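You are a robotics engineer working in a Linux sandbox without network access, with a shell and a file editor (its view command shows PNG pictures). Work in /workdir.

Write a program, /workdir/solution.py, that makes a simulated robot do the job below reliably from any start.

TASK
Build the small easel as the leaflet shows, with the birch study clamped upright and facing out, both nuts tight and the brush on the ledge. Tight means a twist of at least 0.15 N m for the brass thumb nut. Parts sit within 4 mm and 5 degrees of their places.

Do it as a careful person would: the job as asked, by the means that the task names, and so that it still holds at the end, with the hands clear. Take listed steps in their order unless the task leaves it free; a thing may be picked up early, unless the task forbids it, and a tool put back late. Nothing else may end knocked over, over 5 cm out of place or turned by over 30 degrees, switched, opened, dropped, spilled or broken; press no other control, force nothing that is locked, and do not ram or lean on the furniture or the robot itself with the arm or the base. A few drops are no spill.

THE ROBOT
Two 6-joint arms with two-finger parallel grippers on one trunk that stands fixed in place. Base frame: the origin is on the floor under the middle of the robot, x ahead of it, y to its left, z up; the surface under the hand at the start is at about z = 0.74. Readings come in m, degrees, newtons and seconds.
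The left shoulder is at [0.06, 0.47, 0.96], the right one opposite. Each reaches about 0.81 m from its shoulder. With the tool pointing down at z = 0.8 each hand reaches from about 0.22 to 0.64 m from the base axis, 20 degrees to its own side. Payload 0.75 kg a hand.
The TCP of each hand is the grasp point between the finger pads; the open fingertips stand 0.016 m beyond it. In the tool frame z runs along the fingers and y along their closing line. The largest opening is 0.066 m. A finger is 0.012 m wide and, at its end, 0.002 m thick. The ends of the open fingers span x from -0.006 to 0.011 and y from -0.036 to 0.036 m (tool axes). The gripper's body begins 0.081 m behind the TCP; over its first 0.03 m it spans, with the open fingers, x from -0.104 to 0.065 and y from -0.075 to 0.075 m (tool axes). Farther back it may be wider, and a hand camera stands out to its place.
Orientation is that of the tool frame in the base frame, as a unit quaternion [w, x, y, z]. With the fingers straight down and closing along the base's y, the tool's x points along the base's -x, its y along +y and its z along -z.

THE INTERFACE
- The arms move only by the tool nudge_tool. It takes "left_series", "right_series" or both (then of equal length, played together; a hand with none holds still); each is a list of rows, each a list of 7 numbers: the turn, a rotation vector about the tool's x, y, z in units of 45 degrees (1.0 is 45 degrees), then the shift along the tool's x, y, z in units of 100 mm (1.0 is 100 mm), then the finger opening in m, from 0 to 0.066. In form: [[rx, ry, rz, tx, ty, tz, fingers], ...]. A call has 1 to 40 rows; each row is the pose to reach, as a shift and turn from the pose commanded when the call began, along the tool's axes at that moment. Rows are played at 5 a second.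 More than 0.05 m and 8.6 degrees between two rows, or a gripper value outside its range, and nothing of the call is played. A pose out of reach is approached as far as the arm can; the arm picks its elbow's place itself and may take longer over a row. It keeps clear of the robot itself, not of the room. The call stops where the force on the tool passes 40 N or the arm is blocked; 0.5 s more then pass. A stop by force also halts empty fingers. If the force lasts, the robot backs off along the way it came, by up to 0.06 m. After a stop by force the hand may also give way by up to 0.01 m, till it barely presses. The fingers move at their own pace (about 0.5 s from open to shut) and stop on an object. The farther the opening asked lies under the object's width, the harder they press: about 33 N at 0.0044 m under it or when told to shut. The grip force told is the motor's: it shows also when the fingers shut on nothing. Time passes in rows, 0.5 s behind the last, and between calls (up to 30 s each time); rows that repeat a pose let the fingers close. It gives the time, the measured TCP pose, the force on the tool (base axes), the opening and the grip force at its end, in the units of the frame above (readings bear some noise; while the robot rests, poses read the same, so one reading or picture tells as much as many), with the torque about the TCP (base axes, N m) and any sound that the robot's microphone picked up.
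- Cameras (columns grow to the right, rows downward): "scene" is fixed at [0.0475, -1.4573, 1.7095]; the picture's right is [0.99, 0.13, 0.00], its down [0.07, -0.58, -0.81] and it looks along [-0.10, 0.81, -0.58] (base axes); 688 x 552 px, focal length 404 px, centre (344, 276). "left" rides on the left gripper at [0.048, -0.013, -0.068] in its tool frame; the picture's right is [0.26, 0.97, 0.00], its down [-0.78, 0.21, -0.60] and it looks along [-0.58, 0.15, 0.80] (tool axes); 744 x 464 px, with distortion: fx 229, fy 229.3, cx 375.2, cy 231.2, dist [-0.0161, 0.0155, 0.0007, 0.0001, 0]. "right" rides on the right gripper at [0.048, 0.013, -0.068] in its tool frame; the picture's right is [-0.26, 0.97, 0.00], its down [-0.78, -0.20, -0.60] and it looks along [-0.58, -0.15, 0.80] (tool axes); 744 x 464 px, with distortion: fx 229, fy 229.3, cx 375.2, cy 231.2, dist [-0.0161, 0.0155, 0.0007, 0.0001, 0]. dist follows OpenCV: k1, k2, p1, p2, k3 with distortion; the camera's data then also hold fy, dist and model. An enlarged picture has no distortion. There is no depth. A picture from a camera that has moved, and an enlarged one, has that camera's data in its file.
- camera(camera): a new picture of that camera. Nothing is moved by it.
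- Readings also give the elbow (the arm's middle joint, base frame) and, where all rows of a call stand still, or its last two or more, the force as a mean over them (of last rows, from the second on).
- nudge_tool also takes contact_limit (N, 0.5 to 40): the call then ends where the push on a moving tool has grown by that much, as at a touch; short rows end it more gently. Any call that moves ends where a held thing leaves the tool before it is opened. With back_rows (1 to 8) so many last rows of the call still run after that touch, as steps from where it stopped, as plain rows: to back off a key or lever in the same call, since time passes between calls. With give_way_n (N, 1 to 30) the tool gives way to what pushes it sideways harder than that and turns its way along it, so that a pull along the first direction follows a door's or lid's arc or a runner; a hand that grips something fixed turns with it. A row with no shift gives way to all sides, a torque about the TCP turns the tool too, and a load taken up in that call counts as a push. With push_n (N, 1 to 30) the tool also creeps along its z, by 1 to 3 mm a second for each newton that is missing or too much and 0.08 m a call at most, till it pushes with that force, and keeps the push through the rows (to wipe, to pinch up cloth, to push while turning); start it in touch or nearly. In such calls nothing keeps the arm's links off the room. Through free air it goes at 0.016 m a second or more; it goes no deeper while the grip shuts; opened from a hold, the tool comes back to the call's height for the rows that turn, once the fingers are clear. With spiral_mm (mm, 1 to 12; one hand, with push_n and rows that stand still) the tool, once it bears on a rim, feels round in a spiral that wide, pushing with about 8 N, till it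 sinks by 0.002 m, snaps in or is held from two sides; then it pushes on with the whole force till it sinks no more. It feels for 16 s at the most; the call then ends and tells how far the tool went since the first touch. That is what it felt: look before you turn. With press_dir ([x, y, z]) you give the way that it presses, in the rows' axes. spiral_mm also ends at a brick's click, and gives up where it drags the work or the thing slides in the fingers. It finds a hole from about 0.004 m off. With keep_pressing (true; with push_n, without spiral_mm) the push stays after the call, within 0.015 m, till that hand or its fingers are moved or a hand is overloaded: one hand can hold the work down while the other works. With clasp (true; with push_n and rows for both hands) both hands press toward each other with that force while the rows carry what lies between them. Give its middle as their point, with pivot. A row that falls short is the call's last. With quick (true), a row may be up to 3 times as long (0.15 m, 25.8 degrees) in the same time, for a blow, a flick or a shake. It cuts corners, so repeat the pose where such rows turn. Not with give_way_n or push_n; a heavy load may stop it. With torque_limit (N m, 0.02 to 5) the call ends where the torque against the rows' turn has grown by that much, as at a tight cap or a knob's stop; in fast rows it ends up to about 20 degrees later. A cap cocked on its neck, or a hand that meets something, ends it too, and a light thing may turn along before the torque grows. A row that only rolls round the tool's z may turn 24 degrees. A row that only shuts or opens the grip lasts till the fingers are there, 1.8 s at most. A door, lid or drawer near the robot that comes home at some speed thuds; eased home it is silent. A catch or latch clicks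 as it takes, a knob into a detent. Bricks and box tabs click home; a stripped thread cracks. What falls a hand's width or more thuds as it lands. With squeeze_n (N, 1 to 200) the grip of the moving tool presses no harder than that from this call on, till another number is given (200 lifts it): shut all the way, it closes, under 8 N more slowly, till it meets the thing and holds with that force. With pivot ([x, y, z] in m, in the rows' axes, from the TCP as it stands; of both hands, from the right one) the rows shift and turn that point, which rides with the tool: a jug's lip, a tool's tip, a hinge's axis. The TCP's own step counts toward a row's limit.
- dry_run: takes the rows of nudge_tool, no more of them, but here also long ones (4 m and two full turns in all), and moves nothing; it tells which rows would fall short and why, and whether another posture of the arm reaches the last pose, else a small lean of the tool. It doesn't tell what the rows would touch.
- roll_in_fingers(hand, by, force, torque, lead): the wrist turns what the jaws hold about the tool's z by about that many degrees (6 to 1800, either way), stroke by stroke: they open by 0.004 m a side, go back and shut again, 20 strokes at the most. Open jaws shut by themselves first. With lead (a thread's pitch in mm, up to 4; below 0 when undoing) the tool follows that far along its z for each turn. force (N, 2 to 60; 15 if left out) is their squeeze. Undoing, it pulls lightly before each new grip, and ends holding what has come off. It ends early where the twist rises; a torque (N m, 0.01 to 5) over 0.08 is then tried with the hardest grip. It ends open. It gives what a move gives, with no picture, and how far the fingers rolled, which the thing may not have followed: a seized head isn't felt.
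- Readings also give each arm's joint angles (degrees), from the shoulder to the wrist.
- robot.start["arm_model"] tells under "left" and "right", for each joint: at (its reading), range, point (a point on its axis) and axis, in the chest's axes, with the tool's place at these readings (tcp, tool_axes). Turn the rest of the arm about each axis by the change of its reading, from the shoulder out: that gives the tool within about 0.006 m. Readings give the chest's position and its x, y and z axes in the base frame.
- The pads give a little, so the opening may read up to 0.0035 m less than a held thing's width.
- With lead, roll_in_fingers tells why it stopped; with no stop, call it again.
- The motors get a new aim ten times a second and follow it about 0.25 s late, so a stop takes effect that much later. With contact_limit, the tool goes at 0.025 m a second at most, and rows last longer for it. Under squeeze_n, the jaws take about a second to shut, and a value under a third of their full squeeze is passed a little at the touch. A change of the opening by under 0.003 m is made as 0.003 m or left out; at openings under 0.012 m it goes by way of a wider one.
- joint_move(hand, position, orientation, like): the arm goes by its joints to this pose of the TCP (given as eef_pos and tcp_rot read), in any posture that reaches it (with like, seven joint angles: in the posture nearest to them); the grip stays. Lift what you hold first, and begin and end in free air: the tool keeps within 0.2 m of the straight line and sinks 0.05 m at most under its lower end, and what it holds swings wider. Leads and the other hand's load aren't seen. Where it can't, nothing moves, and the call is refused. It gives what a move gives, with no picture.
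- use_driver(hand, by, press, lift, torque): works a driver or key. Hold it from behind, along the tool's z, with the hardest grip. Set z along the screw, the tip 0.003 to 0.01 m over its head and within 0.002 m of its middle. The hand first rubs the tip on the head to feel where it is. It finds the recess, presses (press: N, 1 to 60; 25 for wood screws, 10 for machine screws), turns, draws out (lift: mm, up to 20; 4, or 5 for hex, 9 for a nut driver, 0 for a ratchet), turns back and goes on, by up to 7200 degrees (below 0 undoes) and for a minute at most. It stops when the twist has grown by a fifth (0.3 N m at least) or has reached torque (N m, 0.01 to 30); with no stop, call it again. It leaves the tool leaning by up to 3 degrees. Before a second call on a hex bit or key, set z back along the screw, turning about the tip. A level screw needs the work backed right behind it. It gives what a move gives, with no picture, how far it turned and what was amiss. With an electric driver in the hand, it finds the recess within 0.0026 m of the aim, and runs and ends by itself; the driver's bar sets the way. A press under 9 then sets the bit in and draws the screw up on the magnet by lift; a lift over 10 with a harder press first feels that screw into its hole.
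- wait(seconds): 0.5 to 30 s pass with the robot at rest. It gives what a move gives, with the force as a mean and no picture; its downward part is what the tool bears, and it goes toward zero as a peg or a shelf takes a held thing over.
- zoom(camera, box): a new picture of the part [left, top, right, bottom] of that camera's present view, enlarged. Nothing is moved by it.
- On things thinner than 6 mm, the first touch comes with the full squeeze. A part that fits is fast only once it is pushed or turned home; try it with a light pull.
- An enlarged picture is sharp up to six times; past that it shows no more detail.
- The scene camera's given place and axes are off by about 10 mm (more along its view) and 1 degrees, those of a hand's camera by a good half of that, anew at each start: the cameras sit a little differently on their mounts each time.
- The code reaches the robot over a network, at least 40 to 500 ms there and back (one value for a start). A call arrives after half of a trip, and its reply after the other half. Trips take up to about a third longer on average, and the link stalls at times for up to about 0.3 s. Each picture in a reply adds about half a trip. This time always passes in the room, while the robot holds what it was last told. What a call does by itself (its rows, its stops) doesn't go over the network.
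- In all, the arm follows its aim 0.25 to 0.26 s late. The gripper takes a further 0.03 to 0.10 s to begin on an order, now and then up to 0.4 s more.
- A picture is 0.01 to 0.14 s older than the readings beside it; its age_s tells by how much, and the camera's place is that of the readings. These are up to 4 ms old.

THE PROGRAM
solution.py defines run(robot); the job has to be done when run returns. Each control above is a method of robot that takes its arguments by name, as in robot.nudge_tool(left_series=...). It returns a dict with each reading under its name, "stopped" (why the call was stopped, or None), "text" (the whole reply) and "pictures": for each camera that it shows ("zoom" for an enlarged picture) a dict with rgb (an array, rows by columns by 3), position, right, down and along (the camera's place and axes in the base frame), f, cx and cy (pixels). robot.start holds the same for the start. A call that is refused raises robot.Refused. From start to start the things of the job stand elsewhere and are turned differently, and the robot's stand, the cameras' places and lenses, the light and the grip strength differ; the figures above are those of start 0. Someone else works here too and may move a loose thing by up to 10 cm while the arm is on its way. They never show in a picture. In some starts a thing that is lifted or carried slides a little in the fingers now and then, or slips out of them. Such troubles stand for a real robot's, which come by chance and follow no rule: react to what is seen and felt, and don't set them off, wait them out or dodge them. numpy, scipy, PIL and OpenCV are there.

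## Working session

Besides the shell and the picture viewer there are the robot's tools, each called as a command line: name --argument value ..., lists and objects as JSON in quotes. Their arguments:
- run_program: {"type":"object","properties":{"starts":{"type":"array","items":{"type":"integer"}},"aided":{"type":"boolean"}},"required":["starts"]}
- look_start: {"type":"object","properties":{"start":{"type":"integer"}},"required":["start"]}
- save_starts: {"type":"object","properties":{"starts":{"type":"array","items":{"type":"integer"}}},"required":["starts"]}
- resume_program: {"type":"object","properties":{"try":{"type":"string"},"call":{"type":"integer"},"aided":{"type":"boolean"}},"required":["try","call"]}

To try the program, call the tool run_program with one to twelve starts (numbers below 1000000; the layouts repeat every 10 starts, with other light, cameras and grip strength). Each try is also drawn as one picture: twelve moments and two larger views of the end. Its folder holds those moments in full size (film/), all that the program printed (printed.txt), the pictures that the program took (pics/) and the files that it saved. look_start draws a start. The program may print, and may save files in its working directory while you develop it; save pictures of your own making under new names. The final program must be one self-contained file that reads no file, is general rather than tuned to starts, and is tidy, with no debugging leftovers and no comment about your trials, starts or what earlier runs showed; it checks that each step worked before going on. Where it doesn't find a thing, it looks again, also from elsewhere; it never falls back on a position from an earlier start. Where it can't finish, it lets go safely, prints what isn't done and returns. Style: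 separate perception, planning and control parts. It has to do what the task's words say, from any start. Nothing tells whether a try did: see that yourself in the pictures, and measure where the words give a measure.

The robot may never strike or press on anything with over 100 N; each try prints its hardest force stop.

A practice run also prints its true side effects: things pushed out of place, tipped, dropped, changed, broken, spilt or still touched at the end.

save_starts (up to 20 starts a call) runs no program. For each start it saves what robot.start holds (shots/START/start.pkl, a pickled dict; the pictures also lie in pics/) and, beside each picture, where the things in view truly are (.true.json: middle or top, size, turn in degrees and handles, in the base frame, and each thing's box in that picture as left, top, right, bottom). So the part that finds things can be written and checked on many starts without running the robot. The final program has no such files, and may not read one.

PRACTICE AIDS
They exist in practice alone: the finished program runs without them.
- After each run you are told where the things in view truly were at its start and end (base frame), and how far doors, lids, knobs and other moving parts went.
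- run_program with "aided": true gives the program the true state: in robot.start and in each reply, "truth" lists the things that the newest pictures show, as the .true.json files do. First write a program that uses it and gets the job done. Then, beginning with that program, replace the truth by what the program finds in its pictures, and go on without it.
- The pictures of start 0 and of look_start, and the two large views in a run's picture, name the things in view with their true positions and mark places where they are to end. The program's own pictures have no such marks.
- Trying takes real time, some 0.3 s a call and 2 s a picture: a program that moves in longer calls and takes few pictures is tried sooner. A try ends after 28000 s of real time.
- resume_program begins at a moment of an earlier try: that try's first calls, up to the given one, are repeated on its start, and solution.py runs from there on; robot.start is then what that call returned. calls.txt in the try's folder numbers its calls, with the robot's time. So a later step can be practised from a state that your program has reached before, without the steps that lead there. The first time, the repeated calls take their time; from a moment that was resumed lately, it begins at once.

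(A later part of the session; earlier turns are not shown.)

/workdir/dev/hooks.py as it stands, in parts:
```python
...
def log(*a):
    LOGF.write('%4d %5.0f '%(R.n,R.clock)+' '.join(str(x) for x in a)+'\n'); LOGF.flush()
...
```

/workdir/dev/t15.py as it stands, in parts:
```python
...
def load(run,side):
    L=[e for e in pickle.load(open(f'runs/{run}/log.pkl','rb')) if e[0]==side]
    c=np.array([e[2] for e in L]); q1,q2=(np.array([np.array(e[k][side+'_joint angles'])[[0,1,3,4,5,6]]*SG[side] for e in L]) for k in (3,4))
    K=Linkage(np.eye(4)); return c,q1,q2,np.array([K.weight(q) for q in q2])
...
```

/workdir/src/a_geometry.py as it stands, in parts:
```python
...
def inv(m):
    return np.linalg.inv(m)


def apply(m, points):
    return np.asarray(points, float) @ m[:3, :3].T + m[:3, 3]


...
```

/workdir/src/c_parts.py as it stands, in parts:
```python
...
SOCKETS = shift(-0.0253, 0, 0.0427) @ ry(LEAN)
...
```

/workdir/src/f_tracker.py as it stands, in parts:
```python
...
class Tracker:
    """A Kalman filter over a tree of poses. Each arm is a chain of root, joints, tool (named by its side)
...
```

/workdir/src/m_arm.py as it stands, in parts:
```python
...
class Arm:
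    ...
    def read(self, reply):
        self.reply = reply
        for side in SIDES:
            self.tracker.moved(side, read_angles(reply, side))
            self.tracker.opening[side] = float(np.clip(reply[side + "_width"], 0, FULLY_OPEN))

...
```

```bash
cd /workdir; cat dev/env.py; grep -n "def cost_along" -A28 src/i_space.py; grep -n "def hand_gaps" -A14 src/i_space.py; grep -n "def gaps(" -A22 src/i_space.py; ls runs | tail -32 | tr '\n' ' '
```

```text
import pickle,time,json,sys,glob,os
for f in sorted(glob.glob('/workdir/src/*.py')): exec(compile(open(f).read(),f,'exec'))
exec(open('/workdir/dev/tools.py').read())
94:    def cost_along(self, lines, openings, gap, most=3000):
95-        """The cost of moving the tool along each line of poses: infinite where it cannot, or not with such a gap."""
96-        angles = self.linkage.solve(lines)
97-        cost = strain(angles).max(axis=1)
98-        cost[np.nan_to_num(np.abs(np.diff(angles, axis=1))).max(axis=(1, 2)) > 25] = np.inf
99-        cost[np.argsort(cost)[most:]] = np.inf
100-        least, openings = np.full(len(lines), 0.01), np.broadcast_to(openings, len(lines))
101-        for k in range(lines.shape[1]):
102-            alive = np.flatnonzero(np.isfinite(cost) & (least > gap))
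103-            least[alive] = np.minimum(least[alive], self.gaps(angles[alive, k], openings[alive], 0.01))
104-        return np.where(least > gap, cost + 0.002 / np.maximum(least, WORK_GAP) + 800 * np.maximum(WORK_GAP - least, 0) - 0.2, np.inf)
105-
106-    def route(self, start, goal, opening, rng):
107-        """Closely spaced postures from start to goal with their gaps, or None."""
108-        ends = np.array([start, goal])
109-        end_gaps = self.gaps(ends, opening)
110-
111-        def needed(gap, angles):
112-            """Near a tight end less of a gap will do."""
113-            return np.minimum((end_gaps - 0.0015 + 0.1 * np.maximum(np.abs(angles[:, None] - ends) @ LEVERS - 0.04, 0)).min(axis=1), gap)
114-
115-        def leg(gap, a, b):
116-            path = np.linspace(a, b, 2 + int(np.abs(b - a) @ LEVERS / 0.014))
117-            gaps = self.gaps(path, opening)
118-            return path, gaps, gaps - needed(gap, path)
119-
120-        legs = self.search(ends, functools.partial(leg, PATH_GAP))
121-        for width, gap in zip((0.6, 1, 1.5, 1, 2.2), PATH_GAP * np.array([1, 1, 1, 0.6, 0.6])):
122-            if legs:
57:    def hand_gaps(self, side, tools, openings, far=FAR):
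58-        """The least distance of a hand for each of its poses."""
59-        hand, fingers = HANDS[side], finger_blocks(0)
60-        slid = np.tile(fingers.frames, (len(tools), 1, 1, 1))
61-        slid[..., 1, 3] += np.sign(fingers.frames[:, 1, 3]) * np.reshape(openings, (-1, 1)) / 2
62-        frames = np.concatenate([tools[:, None] @ hand.frames, tools[:, None] @ slid], axis=1)
63-        return self.gaps(frames, np.vstack([hand.halves + 0.003, fingers.halves]), far)
64-
65-
66-def arm_bodies(linkage, side, angles, opening):
67-    frames = linkage.frames(angles)
68-    return [(LINKS[1], frames[1]), (LINKS[2], frames[2]), (HANDS[side], frames[6]), (finger_blocks(round(1000 * opening)), frames[6])]
69-
70-
71-class Space:
44:    def gaps(self, frames, halves, far=FAR):
45-        """For each row of moving blocks, the least distance to an obstacle, up to far."""
46-        low, high = self.bounds(frames, halves)
47-        low, high, result = low - far, high + far, np.full(len(frames), far)
48-        row, fixed = np.nonzero(np.all((low.min(axis=1)[:, None] < self.high) & (high.max(axis=1)[:, None] > self.low), axis=-1))
49-        pair, block = np.nonzero(np.all((low[row] < self.high[fixed, None]) & (high[row] > self.low[fixed, None]), axis=-1))
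50-        row, fixed = row[pair], fixed[pair]
51-        np.minimum.at(result, row, separation(frames[row, block], halves[block], self.frames[fixed], self.halves[fixed]))
52-        return result
53-
54-    def gaps_of(self, shape, places, far=FAR):
55-        return self.gaps(places[:, None] @ shape.frames, shape.halves, far)
56-
57-    def hand_gaps(self, side, tools, openings, far=FAR):
58-        """The least distance of a hand for each of its poses."""
59-        hand, fingers = HANDS[side], finger_blocks(0)
60-        slid = np.tile(fingers.frames, (len(tools), 1, 1, 1))
61-        slid[..., 1, 3] += np.sign(fingers.frames[:, 1, 3]) * np.reshape(openings, (-1, 1)) / 2
62-        frames = np.concatenate([tools[:, None] @ hand.frames, tools[:, None] @ slid], axis=1)
63-        return self.gaps(frames, np.vstack([hand.halves + 0.003, fingers.halves]), far)
64-
65-
66-def arm_bodies(linkage, side, angles, opening):
--
77:    def gaps(self, angles, openings, far=FAR):
78-        """The least distance of the arm and its load for each posture."""
79-        openings, result = np.broadcast_to(openings, len(angles)), [np.zeros(0)]
80-        for start in range(0, len(angles), 200):
81-            frames, around = self.linkage.frames(angles[start:start + 200]), self.obstacles
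82-            links = np.concatenate([frames[:, k, None] @ shape.frames for k, shape in LINKS.items()], axis=1)
83-            sizes = np.vstack([shape.halves for shape in LINKS.values()])
84-            gaps = [around.hand_gaps(self.side, frames[:, 6], openings[start:start + 200], far), around.gaps(links, sizes + 0.008, far)]
85-            outer, outer_sizes = HANDS[self.side].frames[-1:], HANDS[self.side].halves[-1:]
86-            if self.load:
87-                shape, place = self.load
88-                gaps.append(around.gaps_of(shape, frames[:, 6] @ place, far))
89-                outer, outer_sizes = np.vstack([outer, place @ shape.frames]), np.vstack([outer_sizes, shape.halves + 0.012])
90-            own = separation((frames[:, 6, None] @ outer)[:, :, None], outer_sizes[:, None], links[:, None], sizes[None])
91-            result.append(np.minimum.reduce(gaps + [own.min(axis=(1, 2)) + 0.008]))
92-        return np.concatenate(result)
93-
94-    def cost_along(self, lines, openings, gap, most=3000):
95-        """The cost of moving the tool along each line of poses: infinite where it cannot, or not with such a gap."""
96-        angles = self.linkage.solve(lines)
97-        cost = strain(angles).max(axis=1)
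98-        cost[np.nan_to_num(np.abs(np.diff(angles, axis=1))).max(axis=(1, 2)) > 25] = np.inf
99-        cost[np.argsort(cost)[most:]] = np.inf
022_start4 023_start4 024_start4 025_start4 026_start4 027_start21 027_start22 027_start25 027_start27 027_start29 028_start4 029_start4 030_start30 030_start31 030_start32 030_start33 030_start34 030_start35 030_start36 030_start37 030_start38 030_start39 031_start40 031_start41 031_start42 031_start43 031_start44 031_start45 031_start46 031_start47 031_start48 031_start49 
```

```bash
cd /workdir; cat dev/tools.py | head -40; cat > dev/t50.py <<'E'
exec(open('dev/env.py').read()); np.set_printoptions(precision=1,suppress=True,linewidth=200)
for run in sorted(glob.glob('runs/03[01]_start*')):
    L=open(run+'/log.txt').read().split('\n')
    i=[k for k,l in enumerate(L) if l.endswith('STEP 10')]
    if not i: continue
    j=[k for k,l in enumerate(L) if l.endswith('STEP 11')]
    seg=L[i[0]:j[0] if j else None]
    n=int(seg[0].split()[0]); n2=int(seg[-1].split()[0])
    out=[]
    for c in (n,n2):
        try: d=pickle.load(open(f'{run}/ck{c:04d}.pkl','rb'))
        except Exception: continue
        T=Tracker([0,0,.96]); T.__dict__.update(d['T'])
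        tips=sorted([(apply(inv(SOCKETS)@T.local[p],[0,0,.25 if p=='mast' else .231])*1e3)[:2] for p in ('upright 1','upright 2','mast')],key=lambda v:v[1])
        out.append(np.ravel(tips))
    print(run[5:],*out,'lowers',sum('> lower' in l for l in seg),'lineups',sum('> line_up' in l for l in seg),[l.split('pinch')[1][:60] for l in seg if 'PLAN rail' in l][-1:])
E
python dev/t50.py
```

```text
np.set_printoptions(precision=2,suppress=True,linewidth=170)
U=np.array([1e3,1e3,1e3,57.3,57.3,57.3])
def overlay(pic,items,name=None):
    im=np.clip(pic.rgb,0,255).astype(np.uint8)
    for o,ag in items:
        for k,u in enumerate(o.pixels):
            c=(0,0,255) if ag is None else ((0,200,0) if ag[k]>.3 else (255,0,0))
            cv2.circle(im,tuple(int(v) for v in np.rint(u*8)),8,c,-1,cv2.LINE_AA,3)
    if name: cv2.putText(im,name,(5,18),0,.55,(255,0,255),2)
    return im
def sheet(ims,fn,n=3,scale=1):
    while len(ims)%n: ims=ims+[ims[0]*0]
    h=max(i.shape[0] for i in ims); w=max(i.shape[1] for i in ims)
    ims=[np.pad(i,((0,h-i.shape[0]),(0,w-i.shape[1]),(0,0))) for i in ims]
    W=np.vstack([np.hstack(ims[k:k+n]) for k in range(0,len(ims),n)])
    cv2.imwrite(fn,cv2.resize(W,None,fx=scale,fy=scale,interpolation=cv2.INTER_AREA)[...,::-1])
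def campose(p):
    u,_,v=np.linalg.svd(np.c_[p['right'],p['down'],p['along']]); return pose(u@v,p['position'])
def drawblocks(im,pic,poses,halves,col=(255,255,0)):
    S=np.array(list(itertools.product((-1,1),repeat=3)))
    for M,h in zip(poses,halves):
        P=apply(M,S*h); u=pic.project(P)
        for a in range(8):
            for b in (1,2,4):
                if a<a^b and P[a,2]>.01 and P[a^b,2]>.01: cv2.line(im,tuple(int(v) for v in u[a]),tuple(int(v) for v in u[a^b]),col,1,cv2.LINE_AA)
def logpics(run,tag): return [e for e in pickle.load(open(f'/workdir/runs/{run}/log.pkl','rb')) if e[0]=='pic' and e[2] in tag]
def loadview(run,n):
    d=glob.glob('/workdir/runs/'+run+'*')[0]; side,f,c,tint,st=pickle.load(open(d+'/v%04d.pkl'%n,'rb'))
    T=Tracker([0,0,.96]); T.__dict__.update(pickle.loads(st))
    js=sorted(glob.glob(d+'/pics/*_zoom.json')); vs=[int(x[-8:-4]) for x in sorted(glob.glob(d+'/v*.pkl'))]; k=vs.index(n)-len(vs)
    js.sort(key=lambda p:int(os.path.basename(p).split('_')[0]))
    pic=Picture(dict(f=f,cx=c[0]+.5,cy=c[1]+.5,rgb=cv2.imread(js[k][:-4]+'png')[...,::-1]),tint)
    return side,pic,T
def offline_eyes(T,pic):
    E=Eyes.__new__(Eyes); E.tracker=T; E.tint={s:pic.tint.copy() for s in SIDES}; E.picture=lambda *a,**k:pic; return E
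def loadck(run,n):
    d=pickle.load(open(glob.glob('/workdir/runs/'+run+'*')[0]+'/ck%04d.pkl'%n,'rb')); T=Tracker([0,0,.96]); T.__dict__.update(d['T']); return T
030_start30 [  6.1 -70.2   7.8   1.1   6.   72.4] [  6.2 -68.2   7.6   1.    4.7  70.1] lowers 3 lineups 1 ['[-0.2 24.8  7.7] z[ 0.  -0.9 -0.3] y[-1. -0. -0.],seat 0.0] ']
030_start31 [  6.2 -70.    7.6   1.1   6.   71.5] [  6.2 -70.4   7.6   1.1   5.9  70.9] lowers 3 lineups 1 ['[ 0.1 49.2  8.2] z[ 0.  -1.   0.2] y[ 1.  0. -0.],seat 0.1] ']
030_start32 [  5.3 -70.3   6.1  -0.4   6.1  70.3] [  5.4 -69.1   6.2  -1.    5.5  70.1] lowers 3 lineups 1 ['[ 0.9 22.8  7.2] z[-0.  -1.  -0.2] y[ 1. -0.  0.],seat 0.1] ']
030_start34 [  0.7 -69.4   7.4  -1.5   5.5  70.7] [  5.9 -69.1   7.2  -1.6   6.5  71.3] lowers 3 lineups 1 ['[ 0.2 24.   7.8] z[ 0.  -1.  -0.2] y[ 1.  0. -0.],seat 0.0] ']
030_start35 [  5.4 -69.9   6.9   0.1   5.6  69.1] [  7.  -69.9   6.8  -0.1   6.2  69.7] lowers 3 lineups 1 ['[-0.  25.8  8. ] z[-0.  -0.9 -0.3] y[-1.  0.  0.],seat 0.0] ']
030_start36 [  3.8 -69.7   6.7   2.9   6.5  70.2] [  6.  -67.    6.7   2.8   6.4  70.6] lowers 6 lineups 2 ['[ -0.  -24.7   7.2] z[ 0.  1. -0.] y[-1.  0. -0.],seat 0.0] ']
030_start37 [  6.  -69.4   6.6   2.1   6.   70.8] [  6.2 -69.6   6.6   2.1   6.2  70.4] lowers 3 lineups 1 ['[-0.1 24.8  7.3] z[ 0.  -1.  -0.2] y[-1. -0.  0.],seat 0.1] ']
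030_start38 [ -0.2 -69.5   5.   -0.1   6.1  69.4] [  5.8 -68.9   4.9  -0.2   6.2  70.2] lowers 3 lineups 1 ['[  0.1 -24.2   6.9] z[-0.   0.9 -0.4] y[-1. -0.  0.],seat 0.']
030_start39 [  3.2 -70.6   7.    1.    6.   69.1] [  5.4 -69.4   7.    0.7   6.6  69.9] lowers 3 lineups 1 ['[  0.  -25.1   7.3] z[-0.   0.9 -0.3] y[ 1. -0. -0.],seat 0.']
031_start41 [  5.7 -70.    6.3  -0.    6.3  71.9] [  6.3 -70.2   6.2  -0.    6.   70.3] lowers 3 lineups 1 ['[ -0.2 -24.3   7.4] z[ 0.  1. -0.] y[-1.  0. -0.],seat 0.1] ']
031_start42 [  5.8 -71.1   5.2   4.5   6.2  69.8] [  6.  -69.8   5.4   4.7   5.5  70.3] lowers 21 lineups 10 ['[-0.  24.2  6.7] z[ 0.  -1.  -0.2] y[ 1.  0. -0.],seat 0.1] ']
031_start45 [  6.8 -68.8   7.1   1.7   6.1  70.8] [  6.3 -69.    7.1   1.7   5.6  70.6] lowers 3 lineups 1 ['[-0.1 -3.4  7.6] z[-0.  -0.9 -0.3] y[ 1.  0. -0.],seat 0.1] ']
031_start47 [  4.1 -71.8   4.8  -1.1   6.1  72.6] [  6.  -69.2   4.8  -1.5   8.   73.8] lowers 6 lineups 2 ['[  0.2 -49.1   6.3] z[-0.   1.  -0.2] y[ 1.  0. -0.],seat 0.']
031_start49 [  6.9 -69.2   7.4  -0.5   5.6  71.7] [  6.  -69.5   7.5  -0.3   6.1  70.6] lowers 3 lineups 1 ['[ 0.1 25.4  8. ] z[-0.  -0.9 -0.3] y[-1.  0.  0.],seat 0.0] ']
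```

```bash
cd /workdir; awk '/STEP 9/,/STEP 11/' runs/031_start42/log.txt | grep -E "PLAN|TROUBLE|STEP" | sed 's/ \+/ /g' | cut -c1-150 | head -60
```

```text
 395 631 STEP 9
 395 631 PLAN clamp [right,pinch[0. 0. 9.] z[-0.3 0. -1. ] y[ 0. -1. -0.],hand over 2.2] [ 54. 22. 77. 26. 66. -126.]
 404 646 PLAN clamp [right,pinch[-0.5 -0.1 9.5] z[-0.3 0. -1. ] y[-0. -1. -0.],hand over 2.3] [ 39. 32. 90. 81. 59. -57.]
 419 677 PLAN clamp [left,pinch[-0.1 0.2 8.6] z[-0. 1. -0.] y[ 1. 0. -0.],seat 1.3] [ -32. 56. 63. -106. 63. -68.]
 495 782 TROUBLE the clamp does not go down
 497 784 PLAN clamp [left,pinch[-0.1 0.3 8.3] z[-0. 1. -0.] y[1. 0. 0.],seat 1.5] [ -31. 57. 62. -105. 64. -69.]
 573 877 TROUBLE the clamp does not go down
 575 879 PLAN clamp [left,pinch[-0.2 0.2 8.4] z[-0. 1. -0.] y[1. 0. 0.],seat 1.4] [ -31. 56. 62. -106. 63. -68.]
 652 974 TROUBLE the clamp does not go down
 654 976 PLAN clamp [left,pinch[-0.3 -0. 8.4] z[-0. 1. -0.] y[ 1. 0. -0.],seat 1.3] [ -31. 56. 63. -106. 63. -69.]
 729 1066 TROUBLE the clamp does not go down
 731 1068 PLAN clamp [left,pinch[-0.1 0.1 8.4] z[-0. 1. -0.] y[ 1. 0. -0.],seat 1.4] [ -31. 56. 63. -106. 63. -68.]
 804 1160 TROUBLE the clamp does not go down
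 806 1162 PLAN clamp [left,pinch[-0.1 0.2 11.3] z[0. 1. 0.] y[ 1. -0. 0.],seat 1.5] [ -31. 57. 62. -108. 64. -67.]
 876 1250 TROUBLE the clamp does not go down
 878 1252 PLAN clamp [left,pinch[-0.1 0.1 11.3] z[0. 1. 0.] y[ 1. -0. 0.],seat 1.5] [ -31. 57. 62. -108. 64. -68.]
 950 1334 TROUBLE the clamp does not go down
 952 1336 PLAN clamp [left,pinch[-0.2 -0. 11.3] z[-0. 1. 0.] y[ 1. 0. -0.],seat 1.3] [ -31. 57. 63. -108. 64. -67.]
1026 1429 TROUBLE the clamp does not go down
1028 1431 PLAN clamp [left,pinch[-0.2 0.1 11.2] z[-0. 1. 0.] y[1. 0. 0.],seat 1.5] [ -31. 57. 63. -108. 64. -67.]
1099 1512 TROUBLE the clamp does not go down
1101 1514 PLAN clamp [left,pinch[-0.1 0.1 11.1] z[0. 1. 0.] y[ 1. -0. -0.],seat 1.3] [ -31. 57. 62. -107. 64. -68.]
1173 1600 STEP 10
1173 1600 PLAN rail [left,pinch[0. 0. 7.5] z[ 0. -0. -1.] y[-1. -0. 0.],hand over 0.8] [ -30. 41. 86. -140. 89. -131.]
1182 1616 PLAN rail [left,pinch[ 0. -0.3 6.8] z[-0. -0. -1.] y[-1. 0. 0.],hand over 0.7] [-41. 13. 93. -27. 40. -47.]
1195 1636 PLAN rail [right,pinch[ 0. -49.8 6.5] z[-0. 1. -0.2] y[1. 0. 0.],seat 0.1] [21. 42. 75. 90. 68. 75.]
1255 1710 TROUBLE the rail does not go down
1257 1712 PLAN rail [right,pinch[ 0.1 -49.7 6.4] z[-0. 1. -0.3] y[ 1. 0. -0.],seat 0.1] [21. 40. 74. 82. 67. 81.]
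1316 1784 TROUBLE the rail does not go down
1319 1786 PLAN rail [right,pinch[ 0. -49.8 6.2] z[-0. 0.9 -0.4] y[ 1. 0. -0.],hand over 0.6] [ 41. 26. 65. 52. 44. 100.]
1336 1815 PLAN rail [left,pinch[-0.2 24.3 6.8] z[-0. -1. -0.2] y[ 1. 0. -0.],seat 0.1] [-29. 49. 61. -89. 62. 96.]
1394 1892 TROUBLE the rail does not go down
1397 1894 PLAN rail [left,pinch[-0. 24.2 6.7] z[ 0. -1. -0.2] y[ 1. 0. -0.],seat 0.1] [-29. 49. 61. -89. 62. 96.]
1420 1920 STEP 11
```

```bash
cd /workdir; for r in runs/030_start3? runs/031_start4?; do echo -n "$(basename $r): "; grep "PLAN study" $r/log.txt | sed 's/ \+/ /g' | cut -d' ' -f6-22 | cut -c1-95 | head -3 | tr '\n' '|'; echo; done; grep -n "gates" src/*.py | cut -c1-60
```

```text
030_start30: [right,pinch[ 0. -30. 70.] z[ 0. 0.3 -0.9] y[-1. -0. -0.],seat 1.9] [ 22. 34. 75. 23.|[right,pinch[ -0.3 -29.1 70.2] z[-0. 0.3 -0.9] y[-1. 0. 0.],seat 1.0] [ 22. 34. 75. 24. 75.|
030_start31: [right,pinch[ 0. -30. 70.] z[ 0. 0.6 -0.8] y[-1. -0. -0.],seat 1.9] [ 22. 26. 97. 49.|[right,pinch[ -0. -30.5 70.1] z[-0. 0.6 -0.8] y[-1. 0. 0.],seat 1.0] [ 22. 26. 96. 49. 60.|
030_start32: [right,pinch[ 0. -30. 70.] z[ 0. 0.5 -0.9] y[-1. -0. -0.],seat 1.9] [ 24. 36. 75. 34.|[right,pinch[ -0.3 -29.7 69. ] z[-0. 0.5 -0.9] y[-1. -0. -0.],seat 1.0] [ 24. 36. 75. 34.|
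030_start33: [right,pinch[ 0. -30. 70.] z[ 0. 0.5 -0.9] y[-1. -0. -0.],seat 1.9] [ 29. 40. 67. 33.|[right,pinch[ -0. -30.1 70. ] z[-0. 0.5 -0.9] y[-1. -0. 0.],seat 1.0] [ 29. 40. 67. 33.|
030_start34: [right,pinch[ 0. -30. 70.] z[ 0. 0.5 -0.9] y[-1. -0. -0.],seat 1.9] [ 28. 38. 70. 34.|[right,pinch[ -0.1 -32.1 69.6] z[-0. 0.5 -0.9] y[-1. -0. 0.],seat 1.0] [ 29. 39. 69. 35. 69.|
030_start35: [right,pinch[ 0. -30. 70.] z[ 0. 0.6 -0.8] y[1. 0. 0.],seat 1.9] [ 15. 22. 103. 48.|[right,pinch[ 0. -30. 69.9] z[-0. 0.6 -0.8] y[ 1. 0. -0.],seat 1.0] [ 15. 23. 103. 48.|
030_start36: [right,pinch[ 0. -15. 112.] z[ 0.2 0.8 -0.6] y[-1. 0.1 -0.1],seat 3.7] [ 23. 38. 70. 53.|[right,pinch[ 0.4 -16.4 112. ] z[-0. 0.8 -0.7] y[-1. -0. 0.],seat 1.4] [ 21. 48. 54. 52.|
030_start37: [right,pinch[ 0. -30. 70.] z[ 0. 0.9 -0.5] y[-1. -0. -0.],seat 1.9] [ 16. 29. 105. 75.|[right,pinch[ 0.1 -29.9 70.4] z[ 0. 0.9 -0.5] y[-1. 0. -0.],seat 1.0] [ 16. 29. 106. 76.|
030_start38: [right,pinch[ 0. -30. 70.] z[ 0. 0.5 -0.9] y[-1. -0. -0.],seat 1.9] [ 29. 38. 71. 34.|[right,pinch[ 0.1 -29.4 72.1] z[-0. 0.5 -0.9] y[-1. -0. 0.],seat 1.0] [ 29. 39. 69. 34. 71.|
030_start39: [right,pinch[ 0. -30. 70.] z[ 0. 0.6 -0.8] y[1. 0. 0.],seat 1.9] [22. 26. 97. 49. 60.|[right,pinch[ -0. -29.8 70.5] z[-0. 0.6 -0.8] y[ 1. -0. -0.],seat 1.0] [22. 26. 97. 49. 61.|
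031_start40: [right,pinch[ 0. -30. 70.] z[ 0. 0.3 -0.9] y[-1. -0. -0.],seat 1.9] [ 22. 34. 75. 23.|[right,pinch[ 0. -28.3 70.6] z[-0. 0.3 -0.9] y[-1. -0. 0.],seat 1.0] [ 21. 34. 74. 24. 75.|
031_start41: [right,pinch[ 0. -30. 70.] z[ 0. 0.6 -0.8] y[-1. -0. -0.],seat 1.9] [ 22. 26. 97. 49.|[right,pinch[ 0.1 -30.4 70. ] z[ 0. 0.6 -0.8] y[-1. 0. -0.],seat 1.0] [ 23. 26. 96.|
031_start42: [right,pinch[ 0. -30. 70.] z[ 0. 0.5 -0.9] y[-1. -0. -0.],seat 1.9] [ 24. 36. 75. 34.|[right,pinch[ -0.1 -31. 69.6] z[ 0. 0.5 -0.9] y[-1. 0. -0.],seat 1.1] [ 24. 36. 76. 34.|
031_start43: [right,pinch[ 0. -30. 70.] z[ 0. 0.5 -0.9] y[-1. -0. -0.],seat 1.9] [ 29. 40. 67. 33.|[right,pinch[ 0. -29.8 70.5] z[-0. 0.5 -0.9] y[-1. -0. 0.],seat 1.0] [ 29. 40. 67. 33. 70.|
031_start44: [right,pinch[ 0. -30. 70.] z[ 0. 0.5 -0.9] y[-1. -0. -0.],seat 1.9] [ 28. 38. 70. 34.|[right,pinch[ 0.3 -28.5 70. ] z[ 0. 0.5 -0.9] y[-1. -0. -0.],seat 1.0] [ 29. 38. 70.|
031_start45: [right,pinch[ 0. -30. 70.] z[ 0. 0.9 -0.5] y[-1. -0. -0.],seat 1.8] [ 10. 26. 109. 71.|[right,pinch[ -0.1 -28.8 70.2] z[ 0. 0.9 -0.5] y[-1. 0. -0.],seat 1.0] [ 9. 26. 111. 72.|
031_start46: [right,pinch[ 0. -15. 112.] z[ 0.2 0.8 -0.6] y[-1. 0.1 -0.1],seat 3.7] [ 23. 38. 70. 53.|[right,pinch[ 0. -30. 70.] z[ 0. 0.5 -0.9] y[-1. -0. -0.],seat 2.4] [ 26. 51. 47. 32.|
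031_start47: [right,pinch[ 0. -30. 70.] z[ 0. 0.6 -0.8] y[-1. -0. -0.],seat 1.9] [ 22. 27. 97. 49.|[right,pinch[ 0.2 -27.2 67.5] z[ 0. 0.6 -0.8] y[-1. 0. -0.],seat 1.0] [ 22. 27. 96. 48.|
031_start48: [right,pinch[ 0. -30. 70.] z[ 0. 0.5 -0.9] y[-1. -0. -0.],seat 1.9] [ 29. 38. 70. 34.|[right,pinch[ 0.4 -28.8 70.2] z[-0. 0.5 -0.9] y[-1. -0. 0.],seat 1.0] [ 30. 39. 69. 33. 70.|
031_start49: [right,pinch[ 0. -30. 70.] z[ 0. 0.9 -0.5] y[-1. -0. -0.],seat 1.8] [ 17. 29. 104. 75.|[right,pinch[ 0. -29.7 70.2] z[ 0. 0.9 -0.5] y[-1. 0. -0.],seat 1.0] [ 17. 29. 106. 77.|
src/j_grasps.py:5:# seats: poses in the sockets' axes. gates
src/j_grasps.py:8:Fitting = collections.namedtuple("Fitting"
src/k_planner.py:108:        return "entered" if aside < 0.0
src/k_planner.py:114:        return shift(*aside + self.way_
src/o_seating.py:44:        watcher, top = OTHER[self.side],
src/o_seating.py:78:        marks = [gate - 0.008 for gate i
src/o_seating.py:85:        first = self.fitting.gates[0] + 
```

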